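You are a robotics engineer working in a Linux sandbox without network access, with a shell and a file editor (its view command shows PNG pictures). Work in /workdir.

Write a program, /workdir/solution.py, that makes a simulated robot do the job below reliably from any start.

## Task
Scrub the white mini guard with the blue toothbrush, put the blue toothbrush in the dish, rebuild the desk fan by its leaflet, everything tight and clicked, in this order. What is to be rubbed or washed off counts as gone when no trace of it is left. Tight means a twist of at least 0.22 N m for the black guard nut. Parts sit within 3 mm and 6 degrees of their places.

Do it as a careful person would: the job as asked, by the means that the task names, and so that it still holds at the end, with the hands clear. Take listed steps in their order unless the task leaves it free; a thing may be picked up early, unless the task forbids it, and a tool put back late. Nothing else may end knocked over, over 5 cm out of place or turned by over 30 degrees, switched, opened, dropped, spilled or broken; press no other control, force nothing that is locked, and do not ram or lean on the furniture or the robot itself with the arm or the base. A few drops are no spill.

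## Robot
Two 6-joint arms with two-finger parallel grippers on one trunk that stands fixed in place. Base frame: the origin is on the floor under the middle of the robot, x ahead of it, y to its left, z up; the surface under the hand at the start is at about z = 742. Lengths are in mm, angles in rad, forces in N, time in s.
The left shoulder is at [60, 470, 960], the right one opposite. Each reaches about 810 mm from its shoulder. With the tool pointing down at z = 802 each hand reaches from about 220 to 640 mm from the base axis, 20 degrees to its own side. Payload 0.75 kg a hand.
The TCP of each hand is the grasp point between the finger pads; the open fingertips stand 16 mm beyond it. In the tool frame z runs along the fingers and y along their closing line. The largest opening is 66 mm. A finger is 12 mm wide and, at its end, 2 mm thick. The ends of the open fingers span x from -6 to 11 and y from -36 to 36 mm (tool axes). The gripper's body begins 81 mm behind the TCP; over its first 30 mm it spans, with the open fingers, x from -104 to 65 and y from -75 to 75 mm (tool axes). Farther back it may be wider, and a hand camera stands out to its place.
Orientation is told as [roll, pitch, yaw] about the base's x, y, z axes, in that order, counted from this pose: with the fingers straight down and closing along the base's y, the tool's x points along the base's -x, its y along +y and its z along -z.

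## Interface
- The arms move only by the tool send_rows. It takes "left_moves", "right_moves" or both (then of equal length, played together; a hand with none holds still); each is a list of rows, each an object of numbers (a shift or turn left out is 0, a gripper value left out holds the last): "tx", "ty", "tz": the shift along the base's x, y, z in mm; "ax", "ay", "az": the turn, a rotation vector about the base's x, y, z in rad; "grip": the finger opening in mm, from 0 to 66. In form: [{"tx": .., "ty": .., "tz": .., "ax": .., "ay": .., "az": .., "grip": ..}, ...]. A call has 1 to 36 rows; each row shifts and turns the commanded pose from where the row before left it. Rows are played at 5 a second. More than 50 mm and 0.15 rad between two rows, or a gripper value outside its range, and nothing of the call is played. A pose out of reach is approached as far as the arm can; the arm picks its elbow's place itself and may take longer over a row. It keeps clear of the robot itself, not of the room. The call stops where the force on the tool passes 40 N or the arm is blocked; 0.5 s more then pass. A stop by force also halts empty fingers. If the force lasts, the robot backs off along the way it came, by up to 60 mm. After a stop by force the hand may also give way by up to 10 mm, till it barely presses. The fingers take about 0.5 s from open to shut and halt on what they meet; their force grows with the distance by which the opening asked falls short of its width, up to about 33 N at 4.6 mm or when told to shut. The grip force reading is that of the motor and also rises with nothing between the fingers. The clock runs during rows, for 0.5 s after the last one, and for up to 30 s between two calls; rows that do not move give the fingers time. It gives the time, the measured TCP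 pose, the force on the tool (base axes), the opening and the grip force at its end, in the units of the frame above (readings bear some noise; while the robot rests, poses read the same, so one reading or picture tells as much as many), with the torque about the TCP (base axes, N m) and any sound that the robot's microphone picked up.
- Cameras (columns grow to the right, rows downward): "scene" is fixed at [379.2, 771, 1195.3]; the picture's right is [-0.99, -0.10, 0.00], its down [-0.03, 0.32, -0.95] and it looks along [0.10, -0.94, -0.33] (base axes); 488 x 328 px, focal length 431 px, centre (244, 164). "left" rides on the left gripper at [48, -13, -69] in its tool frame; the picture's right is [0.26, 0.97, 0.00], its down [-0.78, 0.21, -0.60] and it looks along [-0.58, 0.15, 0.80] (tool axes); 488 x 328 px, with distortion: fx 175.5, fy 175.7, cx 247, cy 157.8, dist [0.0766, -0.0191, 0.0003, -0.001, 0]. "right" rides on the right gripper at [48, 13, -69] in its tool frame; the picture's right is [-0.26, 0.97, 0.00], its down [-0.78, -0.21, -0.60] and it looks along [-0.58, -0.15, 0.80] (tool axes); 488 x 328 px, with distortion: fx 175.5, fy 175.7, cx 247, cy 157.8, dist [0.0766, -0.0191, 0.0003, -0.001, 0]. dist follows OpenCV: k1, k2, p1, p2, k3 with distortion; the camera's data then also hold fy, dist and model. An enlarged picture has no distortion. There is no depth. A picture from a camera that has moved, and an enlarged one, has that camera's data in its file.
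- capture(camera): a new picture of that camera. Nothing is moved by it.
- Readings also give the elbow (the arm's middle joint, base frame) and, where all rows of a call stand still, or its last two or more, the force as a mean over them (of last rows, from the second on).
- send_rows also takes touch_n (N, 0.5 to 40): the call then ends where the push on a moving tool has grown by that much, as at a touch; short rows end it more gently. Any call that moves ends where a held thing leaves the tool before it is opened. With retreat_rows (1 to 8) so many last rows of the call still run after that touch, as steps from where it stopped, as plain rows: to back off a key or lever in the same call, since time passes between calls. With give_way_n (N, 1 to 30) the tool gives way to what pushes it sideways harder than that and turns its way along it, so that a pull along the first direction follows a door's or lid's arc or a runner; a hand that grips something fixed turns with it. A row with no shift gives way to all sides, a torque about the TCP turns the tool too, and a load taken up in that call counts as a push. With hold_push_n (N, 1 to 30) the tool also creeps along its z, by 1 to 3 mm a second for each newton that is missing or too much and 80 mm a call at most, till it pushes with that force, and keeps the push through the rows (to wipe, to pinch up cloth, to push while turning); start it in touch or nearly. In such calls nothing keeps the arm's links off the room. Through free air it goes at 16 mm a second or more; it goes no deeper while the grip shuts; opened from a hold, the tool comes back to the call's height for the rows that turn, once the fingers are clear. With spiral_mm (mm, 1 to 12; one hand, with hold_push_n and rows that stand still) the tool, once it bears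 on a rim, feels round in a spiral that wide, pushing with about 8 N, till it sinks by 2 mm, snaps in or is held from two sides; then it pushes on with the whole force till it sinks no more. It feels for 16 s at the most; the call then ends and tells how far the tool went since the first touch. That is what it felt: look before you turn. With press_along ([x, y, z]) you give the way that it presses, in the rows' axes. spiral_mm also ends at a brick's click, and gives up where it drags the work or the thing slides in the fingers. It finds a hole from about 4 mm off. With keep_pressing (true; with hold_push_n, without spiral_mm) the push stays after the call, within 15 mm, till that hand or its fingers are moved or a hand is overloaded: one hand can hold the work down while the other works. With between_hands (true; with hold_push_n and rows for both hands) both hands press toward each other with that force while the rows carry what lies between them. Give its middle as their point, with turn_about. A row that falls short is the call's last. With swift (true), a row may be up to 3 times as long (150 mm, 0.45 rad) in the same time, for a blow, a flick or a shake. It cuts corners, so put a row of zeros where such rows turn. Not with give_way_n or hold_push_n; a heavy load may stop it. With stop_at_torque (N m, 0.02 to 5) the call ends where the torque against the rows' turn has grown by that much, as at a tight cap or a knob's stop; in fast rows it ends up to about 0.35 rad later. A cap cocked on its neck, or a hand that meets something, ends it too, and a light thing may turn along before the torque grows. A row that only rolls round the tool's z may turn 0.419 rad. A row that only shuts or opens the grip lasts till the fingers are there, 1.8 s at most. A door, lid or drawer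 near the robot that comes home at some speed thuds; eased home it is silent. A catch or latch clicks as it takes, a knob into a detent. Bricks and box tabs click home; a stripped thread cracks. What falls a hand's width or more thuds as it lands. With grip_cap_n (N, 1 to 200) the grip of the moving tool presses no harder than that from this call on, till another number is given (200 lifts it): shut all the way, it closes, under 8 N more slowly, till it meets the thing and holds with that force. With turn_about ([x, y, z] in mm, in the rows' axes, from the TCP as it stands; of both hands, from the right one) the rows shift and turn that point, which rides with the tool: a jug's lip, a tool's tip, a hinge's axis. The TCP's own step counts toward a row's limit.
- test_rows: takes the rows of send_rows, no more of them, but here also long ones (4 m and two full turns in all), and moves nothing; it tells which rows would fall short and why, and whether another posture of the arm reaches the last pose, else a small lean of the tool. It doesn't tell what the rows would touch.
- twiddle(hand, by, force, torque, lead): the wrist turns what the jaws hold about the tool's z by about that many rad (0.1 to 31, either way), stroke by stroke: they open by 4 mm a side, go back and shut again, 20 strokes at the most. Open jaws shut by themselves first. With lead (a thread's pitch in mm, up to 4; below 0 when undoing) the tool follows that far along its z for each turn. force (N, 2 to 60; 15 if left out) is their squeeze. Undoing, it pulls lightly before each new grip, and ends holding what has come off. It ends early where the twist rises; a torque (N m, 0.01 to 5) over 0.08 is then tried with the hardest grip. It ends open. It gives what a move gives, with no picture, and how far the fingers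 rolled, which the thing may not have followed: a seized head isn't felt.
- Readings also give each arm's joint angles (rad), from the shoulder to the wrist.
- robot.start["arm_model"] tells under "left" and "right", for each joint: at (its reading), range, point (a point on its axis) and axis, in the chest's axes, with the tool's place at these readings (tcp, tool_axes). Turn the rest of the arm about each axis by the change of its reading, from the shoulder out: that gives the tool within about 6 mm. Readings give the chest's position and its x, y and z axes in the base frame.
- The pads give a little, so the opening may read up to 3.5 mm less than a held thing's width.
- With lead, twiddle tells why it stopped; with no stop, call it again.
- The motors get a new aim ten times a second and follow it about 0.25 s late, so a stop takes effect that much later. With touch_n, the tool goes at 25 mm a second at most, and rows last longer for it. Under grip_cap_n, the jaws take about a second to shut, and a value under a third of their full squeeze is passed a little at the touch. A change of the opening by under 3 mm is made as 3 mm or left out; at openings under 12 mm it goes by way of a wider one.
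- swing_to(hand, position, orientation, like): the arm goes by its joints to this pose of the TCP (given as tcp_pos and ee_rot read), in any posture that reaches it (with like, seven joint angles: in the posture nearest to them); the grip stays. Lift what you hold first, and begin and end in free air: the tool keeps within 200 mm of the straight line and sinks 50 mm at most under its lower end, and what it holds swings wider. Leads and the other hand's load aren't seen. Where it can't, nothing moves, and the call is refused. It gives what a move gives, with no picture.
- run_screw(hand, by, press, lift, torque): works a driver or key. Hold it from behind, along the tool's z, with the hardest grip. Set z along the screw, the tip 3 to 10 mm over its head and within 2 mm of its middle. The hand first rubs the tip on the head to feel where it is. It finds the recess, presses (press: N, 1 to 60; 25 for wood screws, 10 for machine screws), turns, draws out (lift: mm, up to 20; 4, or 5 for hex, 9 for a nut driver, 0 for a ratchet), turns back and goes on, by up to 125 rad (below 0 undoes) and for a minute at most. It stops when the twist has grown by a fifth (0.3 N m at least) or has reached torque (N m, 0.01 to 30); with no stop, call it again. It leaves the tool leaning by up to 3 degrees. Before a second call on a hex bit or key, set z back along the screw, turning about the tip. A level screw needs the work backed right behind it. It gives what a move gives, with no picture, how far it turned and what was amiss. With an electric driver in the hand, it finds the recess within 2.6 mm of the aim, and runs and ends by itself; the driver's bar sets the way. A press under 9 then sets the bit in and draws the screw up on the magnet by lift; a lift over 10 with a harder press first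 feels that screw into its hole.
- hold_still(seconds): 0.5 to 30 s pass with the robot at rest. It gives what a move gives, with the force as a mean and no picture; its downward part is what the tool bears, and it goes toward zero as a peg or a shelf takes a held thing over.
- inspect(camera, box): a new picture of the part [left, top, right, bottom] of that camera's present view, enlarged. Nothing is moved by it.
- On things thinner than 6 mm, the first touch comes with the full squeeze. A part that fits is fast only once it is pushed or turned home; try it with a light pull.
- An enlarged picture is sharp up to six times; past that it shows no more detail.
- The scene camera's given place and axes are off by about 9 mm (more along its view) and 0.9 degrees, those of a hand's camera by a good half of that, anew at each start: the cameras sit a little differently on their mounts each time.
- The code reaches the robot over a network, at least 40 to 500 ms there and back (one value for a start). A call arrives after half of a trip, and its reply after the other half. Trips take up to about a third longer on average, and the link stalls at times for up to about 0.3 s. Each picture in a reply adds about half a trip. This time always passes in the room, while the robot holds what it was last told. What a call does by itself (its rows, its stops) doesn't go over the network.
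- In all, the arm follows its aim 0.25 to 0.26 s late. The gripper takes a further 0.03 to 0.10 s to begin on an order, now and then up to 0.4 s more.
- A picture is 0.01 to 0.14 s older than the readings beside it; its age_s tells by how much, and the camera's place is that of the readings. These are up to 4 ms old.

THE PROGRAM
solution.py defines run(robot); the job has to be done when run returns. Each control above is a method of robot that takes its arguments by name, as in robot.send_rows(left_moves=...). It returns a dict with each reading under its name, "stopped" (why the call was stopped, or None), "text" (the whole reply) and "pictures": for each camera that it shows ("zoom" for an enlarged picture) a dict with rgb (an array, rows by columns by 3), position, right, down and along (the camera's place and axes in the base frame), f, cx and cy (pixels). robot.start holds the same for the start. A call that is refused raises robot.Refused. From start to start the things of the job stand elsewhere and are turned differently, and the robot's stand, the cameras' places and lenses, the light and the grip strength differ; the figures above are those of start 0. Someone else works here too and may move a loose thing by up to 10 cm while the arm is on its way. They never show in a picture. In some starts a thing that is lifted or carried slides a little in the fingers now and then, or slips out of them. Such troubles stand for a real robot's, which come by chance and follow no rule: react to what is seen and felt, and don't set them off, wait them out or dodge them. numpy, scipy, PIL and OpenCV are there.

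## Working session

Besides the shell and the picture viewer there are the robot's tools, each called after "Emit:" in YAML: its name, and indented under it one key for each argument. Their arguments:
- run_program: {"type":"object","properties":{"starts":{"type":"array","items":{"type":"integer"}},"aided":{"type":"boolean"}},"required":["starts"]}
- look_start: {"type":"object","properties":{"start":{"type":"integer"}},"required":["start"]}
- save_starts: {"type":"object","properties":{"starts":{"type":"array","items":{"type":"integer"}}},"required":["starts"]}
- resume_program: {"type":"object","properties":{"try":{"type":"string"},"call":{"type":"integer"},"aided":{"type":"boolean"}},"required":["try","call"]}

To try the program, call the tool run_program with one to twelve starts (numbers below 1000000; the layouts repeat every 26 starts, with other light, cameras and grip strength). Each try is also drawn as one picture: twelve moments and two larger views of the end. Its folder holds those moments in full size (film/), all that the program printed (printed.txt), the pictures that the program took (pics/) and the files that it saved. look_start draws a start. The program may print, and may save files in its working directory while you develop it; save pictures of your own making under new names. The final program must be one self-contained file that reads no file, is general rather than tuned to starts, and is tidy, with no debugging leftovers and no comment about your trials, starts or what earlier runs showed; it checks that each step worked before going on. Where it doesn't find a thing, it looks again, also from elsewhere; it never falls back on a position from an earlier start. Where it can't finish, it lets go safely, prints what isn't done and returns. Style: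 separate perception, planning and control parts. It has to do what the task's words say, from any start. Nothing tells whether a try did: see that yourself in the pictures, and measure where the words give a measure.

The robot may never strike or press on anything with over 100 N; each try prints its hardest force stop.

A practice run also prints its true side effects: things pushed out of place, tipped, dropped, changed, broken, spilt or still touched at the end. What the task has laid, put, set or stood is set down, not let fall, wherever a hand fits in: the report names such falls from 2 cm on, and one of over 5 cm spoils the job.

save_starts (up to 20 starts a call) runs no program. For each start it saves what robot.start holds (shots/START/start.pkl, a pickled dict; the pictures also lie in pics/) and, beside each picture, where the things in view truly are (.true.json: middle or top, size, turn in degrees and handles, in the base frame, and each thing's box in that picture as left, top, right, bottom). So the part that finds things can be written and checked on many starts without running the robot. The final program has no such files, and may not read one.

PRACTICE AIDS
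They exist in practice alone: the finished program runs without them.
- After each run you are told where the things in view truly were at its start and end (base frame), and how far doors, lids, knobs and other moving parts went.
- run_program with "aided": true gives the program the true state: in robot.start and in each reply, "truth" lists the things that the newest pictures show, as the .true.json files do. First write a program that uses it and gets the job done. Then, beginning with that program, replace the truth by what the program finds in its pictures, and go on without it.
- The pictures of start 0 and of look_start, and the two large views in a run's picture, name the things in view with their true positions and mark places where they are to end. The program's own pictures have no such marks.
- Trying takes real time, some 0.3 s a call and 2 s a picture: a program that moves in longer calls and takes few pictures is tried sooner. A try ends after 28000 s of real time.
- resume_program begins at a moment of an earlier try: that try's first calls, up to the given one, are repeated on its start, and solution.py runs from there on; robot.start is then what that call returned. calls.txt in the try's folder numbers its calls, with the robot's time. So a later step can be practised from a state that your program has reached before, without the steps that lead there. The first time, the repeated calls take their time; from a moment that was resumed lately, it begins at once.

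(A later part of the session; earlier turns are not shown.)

View /workdir/v/a.png

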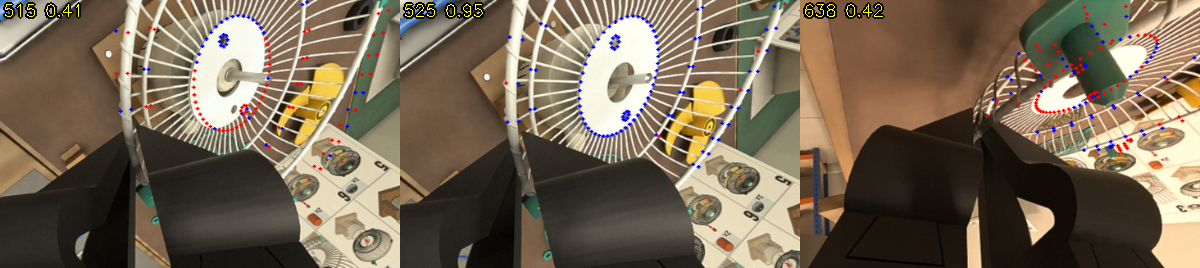

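```bash
cd /workdir; wc -l src/*.py; cat build.sh
```

```text
    18 src/00_head.py
   197 src/10_geometry.py
    40 src/12_solids.py
   222 src/20_views.py
   171 src/30_fit.py
    96 src/32_find.py
   165 src/35_parts.py
   127 src/38_bench.py
   350 src/50_plan.py
   254 src/60_arm.py
   309 src/70_hands.py
   335 src/80_job.py
  2284 total
#!/bin/bash
# ./build.sh final | ./build.sh [install args, e.g. "resume=('027_start14','impeller'),stop='teal'"]
cd /workdir
if [ "$1" = final ]; then cat src/*.py | grep -v '#DEV$' > solution.py; else
(echo "import os;os.environ['OMP_NUM_THREADS']=os.environ['OPENBLAS_NUM_THREADS']='1'"; cat src/*.py; echo "import sys;sys.path.insert(0,'/workdir/dev');import spy;spy.install(globals(),$1)") > solution.py; fi
mkdir -p /tmp/chk && cd /tmp/chk && python3 /workdir/solution.py
```

```bash
cd /workdir; cat src/00_head.py src/10_geometry.py src/12_solids.py src/20_views.py
```

```text
"""Scrub the white guard, put the toothbrush in the dish and rebuild the desk fan."""

import collections
import contextlib
import dataclasses
import functools
import itertools
import math

import cv2
import numpy as np
from scipy import ndimage, sparse
from scipy.sparse.csgraph import connected_components
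from scipy.spatial import ConvexHull
from scipy.spatial.distance import cdist
from scipy.spatial.transform import Rotation


# ======================================================================
# Geometry and arm kinematics
# ======================================================================

UP = np.array([0.0, 0.0, 1.0])
TOOL_DOWN = np.diag([-1.0, 1.0, -1.0])
SIDES = ("left", "right")
TABLE_Z = 742.0
BOTH = (1, -1)


def rot_y(a):
    c, s = math.cos(a), math.sin(a)
    return np.array([[c, 0, s], [0, 1, 0], [-s, 0, c]])


def rot_z(a):
    c, s = math.cos(a), math.sin(a)
    return np.array([[c, -s, 0], [s, c, 0], [0, 0, 1]])


def rot(vector):
    return cv2.Rodrigues(np.array(vector, float))[0]


def rotvec(R):
    return Rotation.from_matrix(R).as_rotvec()


def pose(R=None, p=(0, 0, 0)):
    T = np.eye(4)
    if R is not None:
        T[:3, :3] = R
    T[:3, 3] = p
    return T


def inverse(T):
    return pose(T[:3, :3].T, -T[:3, :3].T @ T[:3, 3])


def apply(T, points):
    return np.asarray(points, float) @ T[:3, :3].T + T[:3, 3]


def shifted(T, shift):
    return pose(T[:3, :3], T[:3, 3] + shift)


def nudged(T, twist):
    """T shifted by twist[:3] and turned about its own origin by twist[3:], in base axes."""
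    return pose(rot(twist[3:]) @ T[:3, :3], T[:3, 3] + twist[:3])


def difference(A, B):
    """The twist that takes B to A."""
    return np.concatenate([A[:3, 3] - B[:3, 3], rotvec(A[:3, :3] @ B[:3, :3].T)])


def is_near(A, B, distance):
    """Whether two poses are within a distance, a turn counting as 100 mm for each radian."""
    return norm(difference(A, B) * [1, 1, 1, 100, 100, 100]) < distance


def norm(v):
    return np.linalg.norm(v, axis=-1)


def unit(v):
    v = np.asarray(v, float)
    return v / np.maximum(np.linalg.norm(v, axis=-1, keepdims=True), 1e-9)


def wrap(angle, period=2 * math.pi):
    return (angle + period / 2) % period - period / 2


def heading(angle):
    return np.array([math.cos(angle), math.sin(angle), 0.0])


def spokes(count):
    return np.array([heading(2 * math.pi * (i + 0.5) / count) for i in range(count)])


def bearing(v):
    return math.atan2(v[1], v[0])


def yaw_of(T):
    return bearing(T[:3, 0])


def tilt_of(T):
    return math.acos(np.clip(T[2, 2], -1, 1))


def roll_of(T):
    return math.atan2(T[2, 1], T[2, 2])


def upright(p, yaw=0.0):
    return pose(rot_z(yaw), p)


def tool_rotation(yaw, lean=0.0):
    """Fingers closing level and across `yaw`, their tips leaning that way by `lean`."""
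    return rot_z(yaw) @ rot_y(-lean) @ TOOL_DOWN


def pinch(point, lean, yaw=0.0, depth=0.0):
    """The tool pose whose fingertips reach `depth` beyond the point."""
    return pose(tool_rotation(yaw, lean), point) @ pose(p=[-2.5, 0, depth - 16])


def fingertip(point, lean, yaw=0.0):
    """The tool pose that has the lowest part of its fingertips at the point."""
    return pinch(point, lean, yaw) @ pose(p=[-np.clip(15 * lean, -4.5, 4.5), 0, 0])


PAD = pose(p=[2.5, 0, 10])


def backed(T, distance):
    """A tool pose drawn back along its fingers."""
    return shifted(T, -distance * T[:3, 2])


def raised(T, height):
    return shifted(T, height * UP)


def between(A, B, step, turn_step):
    """Evenly spaced poses from just after A to B."""
    d = difference(B, A)
    n = max(1, math.ceil(norm(d[:3]) / step), math.ceil(norm(d[3:]) / turn_step))
    return [nudged(A, d * (i + 1) / n) for i in range(n)]


class Kinematics:
    """One arm: its nominal chain, and the joint and camera errors that calibration finds."""

    UPPER_ARM, ELBOW_SET, FOREARM, HAND = 305.85, 0.19595, 300.0, 199.8
    LOW = np.array([-3.0, -1.76, 0.1, -2.9, 0.2, -3.03])
    HIGH = np.array([3.0, 1.22, 3.0, 2.9, 2.1, 3.03])
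    CAMERA_MOUNT = {"left": ([-0.5437, -0.4182, 1.2640], [47.7, -12.7, -68.7]),
                    "right": ([-0.4483, -0.5823, 1.7591], [47.7, 12.7, -68.7])}

    def __init__(self, side):
        self.sign = 1 if side == "right" else -1
        self.shoulder = np.array([60.0, -470.0 * self.sign, 960.0])
        turn, place = self.CAMERA_MOUNT[side]
        self.nominal_mount = pose(rot(turn), place)
        self.joint_error = np.zeros(6)
        self.mount_error = np.zeros(6)

    @property
    def mount(self):
        return nudged(self.nominal_mount, self.mount_error)

    def chain(self, q):
        """The tool pose, and a point on and the direction of each joint axis."""
        s = self.sign
        waist = rot_z(s * q[0])
        elbow = self.shoulder + waist @ rot_y(q[1] + self.ELBOW_SET)[:, 2] * self.UPPER_ARM
        forearm = waist @ rot_y(q[1] + q[2])
        wrist = elbow + forearm[:, 2] * self.FOREARM
        rolled = forearm @ rot_z(s * q[3])
        tool = rolled @ rot_y(q[4]) @ rot_z(s * q[5])
        points = np.array([self.shoulder, self.shoulder, elbow, wrist, wrist, wrist])
        axes = np.array([s * UP, waist[:, 1], waist[:, 1], s * forearm[:, 2], rolled[:, 1], s * tool[:, 2]])
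        return pose(tool, wrist + tool[:, 2] * self.HAND), points, axes

    def forward(self, q):
        return self.chain(q)[0]

    def jacobian(self, q, point=None):
        tool, points, axes = self.chain(q)
        point = tool[:3, 3] if point is None else point
        return np.vstack([np.cross(axes, point - points).T, axes.T])

    def wrist(self, T):
        """The wrist's place at this tool pose, from the shoulder."""
        return T[:3, 3] - T[:3, 2] * self.HAND - self.shoulder

    def joints(self, T):
        """Joint angles for a tool pose; out of reach, those of the stretched arm."""
        s, a, b = self.sign, self.UPPER_ARM, self.FOREARM
        w = self.wrist(T)
        bend = math.acos(max(-1.0, min(1.0, (w @ w - a * a - b * b) / (2 * a * b))))
        lift = math.atan2(math.hypot(w[0], w[1]), w[2]) - math.atan2(b * math.sin(bend), a + b * math.cos(bend))
        M = (rot_z(bearing(w)) @ rot_y(lift + bend)).T @ T[:3, :3]
        return np.array([s * bearing(w), lift - self.ELBOW_SET, bend + self.ELBOW_SET,
                         s * math.atan2(M[1, 2], M[0, 2]), math.acos(max(-1.0, min(1.0, M[2, 2]))),
                         s * math.atan2(M[2, 1], -M[2, 0])])


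def solid(bottom, top, x=0.0, y=0.0, half=(0, 0), r=0.0, hole=-1e6):
    """An upright prism: a rectangle of these half sizes grown by r, hollow out to `hole`."""
    return [x, y, 0.0, *half, hole, r, bottom, top]


def block(xs, ys, top):
    return solid(-50, top, sum(xs) / 2, sum(ys) / 2, ((xs[1] - xs[0]) / 2, (ys[1] - ys[0]) / 2))


def placed(solids, T):
    """Upright prisms that hold these solids once they are moved by T."""
    out = np.array(solids, float)
    half_height, slant = (out[:, 8] - out[:, 7]) / 2, norm(T[2, :2])
    middle = apply(T, np.column_stack([out[:, :2], out[:, 7] + half_height]))
    rise = abs(T[2, 2]) * half_height + out[:, 3:5] @ np.abs(T[2, :2]) + slant * out[:, 6]
    out[:, :2], out[:, 2], out[:, 7], out[:, 8] = middle[:, :2], yaw_of(T), middle[:, 2] - rise, middle[:, 2] + rise
    return out


def outline(solids):
    """Points round the top and bottom of each solid."""
    points = []
    for x, y, _, half_x, half_y, _, r, bottom, top in solids:
        out = spokes(4 * math.ceil(0.8 + r / 16))
        points += [np.sign(out) * [half_x, half_y, 0] + r * out + [x, y, z] for z in (bottom, top)]
    return np.vstack(points)


def gaps(points, solids):
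    """For each solid, its distance from the nearest of the points; negative if one is inside."""
    x, y, yaw, half_x, half_y, hole, r, bottom, top = solids.T
    dx, dy, z = points[:, :1] - x, points[:, 1:2] - y, points[:, 2:]

    def corner(a, b):
        return np.where((a > 0) & (b > 0), np.sqrt(a * a + b * b), np.maximum(a, b))

    core = corner(np.abs(dx * np.cos(yaw) + dy * np.sin(yaw)) - half_x, np.abs(dy * np.cos(yaw) - dx * np.sin(yaw)) - half_y)
    return corner(np.maximum(core - r, hole - core), np.maximum(bottom - z, z - top)).min(0)


# ======================================================================
# Perception: pictures and self-calibration
# ======================================================================

class Lens:
    """Maps between rays in a camera's frame and pixel indices."""

    def __init__(self, picture):
        self.focal = np.array([picture["f"], picture.get("fy", picture["f"])], float)
        self.centre = np.array([picture["cx"], picture["cy"]], float) - 0.5
        self.dist = np.array(picture["dist"], float) if picture.get("dist") is not None else None
        self.size = np.array(picture["rgb"].shape[1::-1])

    def project(self, v):
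        n = v[..., :2] / np.maximum(v[..., 2:], 1e-3)
        if self.dist is not None:
            k1, k2, p1, p2, _ = self.dist
            x, y = np.clip(n[..., 0], -3, 3), np.clip(n[..., 1], -3, 3)
            r2 = np.minimum(x * x + y * y, 3.5)
            n = n * (1 + k1 * r2 + k2 * r2 * r2)[..., None] + np.stack(
                [2 * p1 * x * y + p2 * (r2 + 2 * x * x), p1 * (r2 + 2 * y * y) + 2 * p2 * x * y], -1)
        return n * self.focal + self.centre

    def rays(self, pixels):
        n = (np.asarray(pixels, float).reshape(-1, 2) - self.centre) / self.focal
        if self.dist is not None and len(n):
            n = cv2.undistortPointsIter(n[:, None], np.eye(3), self.dist, None, None, (3, 50, 1e-9))[:, 0]
        return np.column_stack([n, np.ones(len(n))])


def finger_planes():
    """The faces of a hull round one finger, its pad lying in the tool's plane y = 0."""
    sections = [(17, -5, 9, 4), (0, -10, 14, 12), (-44, -28, 28, 26), (-62, -28, 28, 30)]
    return ConvexHull([(x, y, z) for z, back, front, thick in sections
                       for x in (back, front) for y in (-0.5, thick)]).equations


FINGER_PLANES = finger_planes()


class View:
    """A hand camera's picture, placed by the calibrated kinematics of its arm."""

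    def __init__(self, picture, kin, opening):
        self.rgb = np.ascontiguousarray(picture["rgb"], np.uint8)
        self.lens = Lens(picture)
        self.kin = kin
        self.opening = opening
        u, _, vt = np.linalg.svd(np.array([picture["right"], picture["down"], picture["along"]], float).T)
        self.read_joints = kin.joints(pose(u @ vt, picture["position"]) @ inverse(kin.nominal_mount))
        self.place()

    def place(self, reading_noise=0.0):
        self.joints = self.read_joints + self.kin.joint_error + reading_noise
        self.tool = self.kin.forward(self.joints)
        self.camera = self.tool @ self.kin.mount
        self.eye = self.camera[:3, 3]

    def to_camera(self, points):
        return (np.asarray(points, float) - self.eye) @ self.camera[:3, :3]

    def project(self, points):
        return self.lens.project(self.to_camera(points))

    def directions(self, pixels):
        return unit(self.lens.rays(pixels) @ self.camera[:3, :3].T)

    def on_level(self, pixels, z):
        """Where the rays through these pixels meet the height z."""
        d = self.directions(pixels)
        return self.eye + d * ((z - self.eye[2]) / np.minimum(d[:, 2:], -1e-3))

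    def behind_fingers(self, points):
        """Which of these points the hand's own fingers hide."""
        eye, ends = self.kin.mount[:3, 3], apply(inverse(self.tool), points)
        hidden = np.zeros(ends.shape[:-1], bool)
        for sign in (1, -1):
            normals = FINGER_PLANES[:, :3] * [1, sign, 1]
            outside = normals @ eye + FINGER_PLANES[:, 3] - FINGER_PLANES[:, 1] * self.opening / 2
            rate = (ends - eye) @ normals.T
            crossing = -outside / np.where(np.abs(rate) < 1e-9, 1e-9, rate)
            hidden |= np.where(rate < 0, crossing, 0).max(-1) < np.where(rate >= 0, crossing, 1).min(-1)
        return hidden

    def clear(self):
        """Mask of the pixels that show something other than the fingers."""
        width, height = self.lens.size
        pixels = np.stack(np.meshgrid(np.linspace(0, width - 1, width // 4), np.linspace(0, height - 1, height // 4)), -1)
        hidden = self.behind_fingers(self.eye + 500 * self.directions(pixels)).reshape(pixels.shape[:2])
        return 1 - cv2.resize(cv2.dilate(hidden.astype(np.uint8), np.ones((3, 3))), (int(width), int(height)),
                              interpolation=cv2.INTER_NEAREST)

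    def log_colour(self):
        return np.log(self.rgb.astype(np.float32) + 10)

    def in_picture(self, points):
        local = self.to_camera(points)
        pixels = self.lens.project(local)
        return (local[..., 2] > 10) & (pixels > 2).all(-1) & (pixels < self.lens.size - 3).all(-1)

    def sample(self, image, points):
        """The image's values where a two-dimensional array of points is seen."""
        pixels = np.clip(self.project(points), -9, 9999).astype(np.float32)
        return cv2.remap(image, pixels[..., 0], pixels[..., 1], cv2.INTER_LINEAR, borderMode=cv2.BORDER_REPLICATE)

    def shows(self, points):
        return self.in_picture(points) & (self.sample(self.clear, points) > 0)


def view_features(view):
    grey = cv2.cvtColor(view.rgb, cv2.COLOR_RGB2GRAY)
    sift = cv2.SIFT_create(900, contrastThreshold=0.015, enable_precise_upscale=True)
    keys, descriptors = sift.detectAndCompute(grey, view.clear)
    if len(keys) < 2:
        return np.zeros((0, 3)), np.zeros((0, 128), np.float32)
    return view.lens.rays([k.pt for k in keys]), np.sqrt(descriptors / descriptors.sum(1, keepdims=True))


def match_features(first, second):
    """Index pairs of the features that two views share."""
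    if min(len(first[0]), len(second[0])) < 20:
        return []
    likeness = first[1] @ second[1].T
    rows = np.arange(len(likeness))
    best = likeness.argmax(1)
    mutual = likeness.argmax(0)[best] == rows
    nearest = 1 - likeness[rows, best]
    likeness[rows, best] = 0
    a = np.flatnonzero(mutual & (nearest < 0.55 * (1 - likeness.max(1))))
    if len(a) < 18:
        return []
    _, fits = cv2.findEssentialMat(first[0][a, :2], second[0][best[a], :2], np.eye(3), cv2.RANSAC, 0.99, 0.004, 300)
    if fits is None or fits.sum() < 15:
        return []
    return [(i, best[i]) for i in a[fits[:, 0] > 0]]


def feature_tracks(views):
    """Scene points seen in several views: first guesses, and (view, point, x, y) for each sighting."""
    features = [view_features(v) for v in views]
    first = np.cumsum([0] + [len(f[0]) for f in features])
    links = np.array([(first[i] + a, first[j] + b) for i in range(len(views)) for j in range(i)
                      for a, b in match_features(features[i], features[j])]).reshape(-1, 2)
    graph = sparse.coo_matrix((np.ones(len(links)), links.T), shape=(first[-1], first[-1]))
    labels = connected_components(graph, directed=False)[1]
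    rays = np.vstack([f[0] for f in features])
    owner = np.repeat(np.arange(len(views)), np.diff(first))
    points, sightings = [], []
    for label in np.flatnonzero(np.bincount(labels) >= 3):
        members = np.flatnonzero(labels == label)
        if len(set(owner[members])) < max(3, len(members) - 1):
            continue
        eyes = np.array([views[i].eye for i in owner[members]])
        along = unit([views[owner[m]].camera[:3, :3] @ rays[m] for m in members])
        across = np.eye(3) - along[:, :, None] * along[:, None, :]
        if np.linalg.eigvalsh(across.sum(0))[0] < 0.02:
            continue
        point = np.linalg.solve(across.sum(0), np.einsum("nij,nj->i", across, eyes))
        if (unit(point - eyes) * along).sum(1).min() > math.cos(0.2):
            sightings += [(owner[m], len(points), *rays[m, :2]) for m in members]
            points.append(point)
    return np.array(points), np.array(sightings)


JOINT_ERROR_SPREAD = [0.02, 0.01, 0.02, 0.06, 0.04, 0.06]
MOUNT_ERROR_SPREAD = [5.0, 5.0, 5.0, 0.008, 0.008, 0.008]
READING_NOISE = 0.0005


def calibrate(views, arms):
    """Bundle adjustment of both arms' joint offsets and camera mounts.

    Returns the standard deviation, in mm, that is left in the cameras' places on the hands.
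    """
    points, sightings = feature_tracks(views)
    if len(points) < 50:
        return math.inf
    vi, pi, seen = sightings[:, 0].astype(int), sightings[:, 1].astype(int), sightings[:, 2:]
    n, shared = len(views), 12 * len(arms)
    noise = np.zeros((n, 6))
    prior = 1 / np.array((JOINT_ERROR_SPREAD + MOUNT_ERROR_SPREAD) * len(arms) + [READING_NOISE] * 6 * n) ** 2
    focal = np.array([v.lens.focal[0] for v in views])[vi]
    rows = np.arange(len(vi) + 1)
    for iteration in range(22):
        chain = np.zeros((n, 6, len(prior)))
        for i, view in enumerate(views):
            k = 12 * arms.index(view.kin)
            moves = view.kin.jacobian(view.joints, view.eye)
            chain[i, :, k:k + 6] = chain[i, :, shared + 6 * i:shared + 6 * i + 6] = moves
            chain[i, :3, k + 6:k + 9] = chain[i, 3:, k + 9:k + 12] = view.tool[:3, :3]
        chain = chain.reshape(6 * n, -1)
        cameras = np.array([v.camera for v in views])[vi]
        reach = points[pi] - cameras[:, :3, 3]
        local = np.einsum("nji,nj->ni", cameras[:, :3, :3], reach)
        depth = np.maximum(local[:, 2:], 20.0)
        miss = (local[:, :2] / depth - seen) * focal[:, None]
        weight = 1 / np.sqrt(1 + (norm(miss) / max(0.4, 15 * 0.7 ** iteration)) ** 2) / 0.25
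        slope = np.concatenate([np.tile(np.eye(2), (len(vi), 1, 1)), -(local[:, :2] / depth)[:, :, None]], 2)
        by_point = slope @ cameras[:, :3, :3].transpose(0, 2, 1) * (focal * weight / depth[:, 0])[:, None, None]
        by_camera = np.concatenate([-by_point, np.cross(by_point, reach[:, None, :])], 2)
        A = sparse.bsr_matrix((by_camera, vi, rows), shape=(2 * len(vi), 6 * n))
        B = sparse.bsr_matrix((by_point, pi, rows), shape=(2 * len(vi), 3 * len(points)))
        blocks = np.tile(1e-5 * np.eye(3), (len(points), 1, 1))
        np.add.at(blocks, pi, by_point.transpose(0, 2, 1) @ by_point)
        spread = sparse.bsr_matrix((np.linalg.inv(blocks), rows[:len(points)], rows[:len(points) + 1]))
        r = (miss * weight[:, None]).ravel()
        coupling = A.T @ B
        H = chain.T @ (A.T @ A - coupling @ spread @ coupling.T).toarray() @ chain + np.diag(prior)
        now = np.concatenate([np.r_[a.joint_error, a.mount_error] for a in arms] + [noise.ravel()])
        step = -np.linalg.solve(H, chain.T @ (A.T @ r - coupling @ (spread @ (B.T @ r))) + prior * now)
        points -= (spread @ (B.T @ r + coupling.T @ (chain @ step))).reshape(-1, 3)
        noise += step[shared:].reshape(n, 6)
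        for arm, change in zip(arms, step[:shared].reshape(-1, 2, 6)):
            arm.joint_error = arm.joint_error + change[0]
            arm.mount_error = arm.mount_error + change[1]
        for view, jitter in zip(views, noise):
            view.place(jitter)
    return float(np.sqrt(np.diag(np.linalg.inv(H))[:shared].reshape(-1, 12)[:, 6:9].max()))
```

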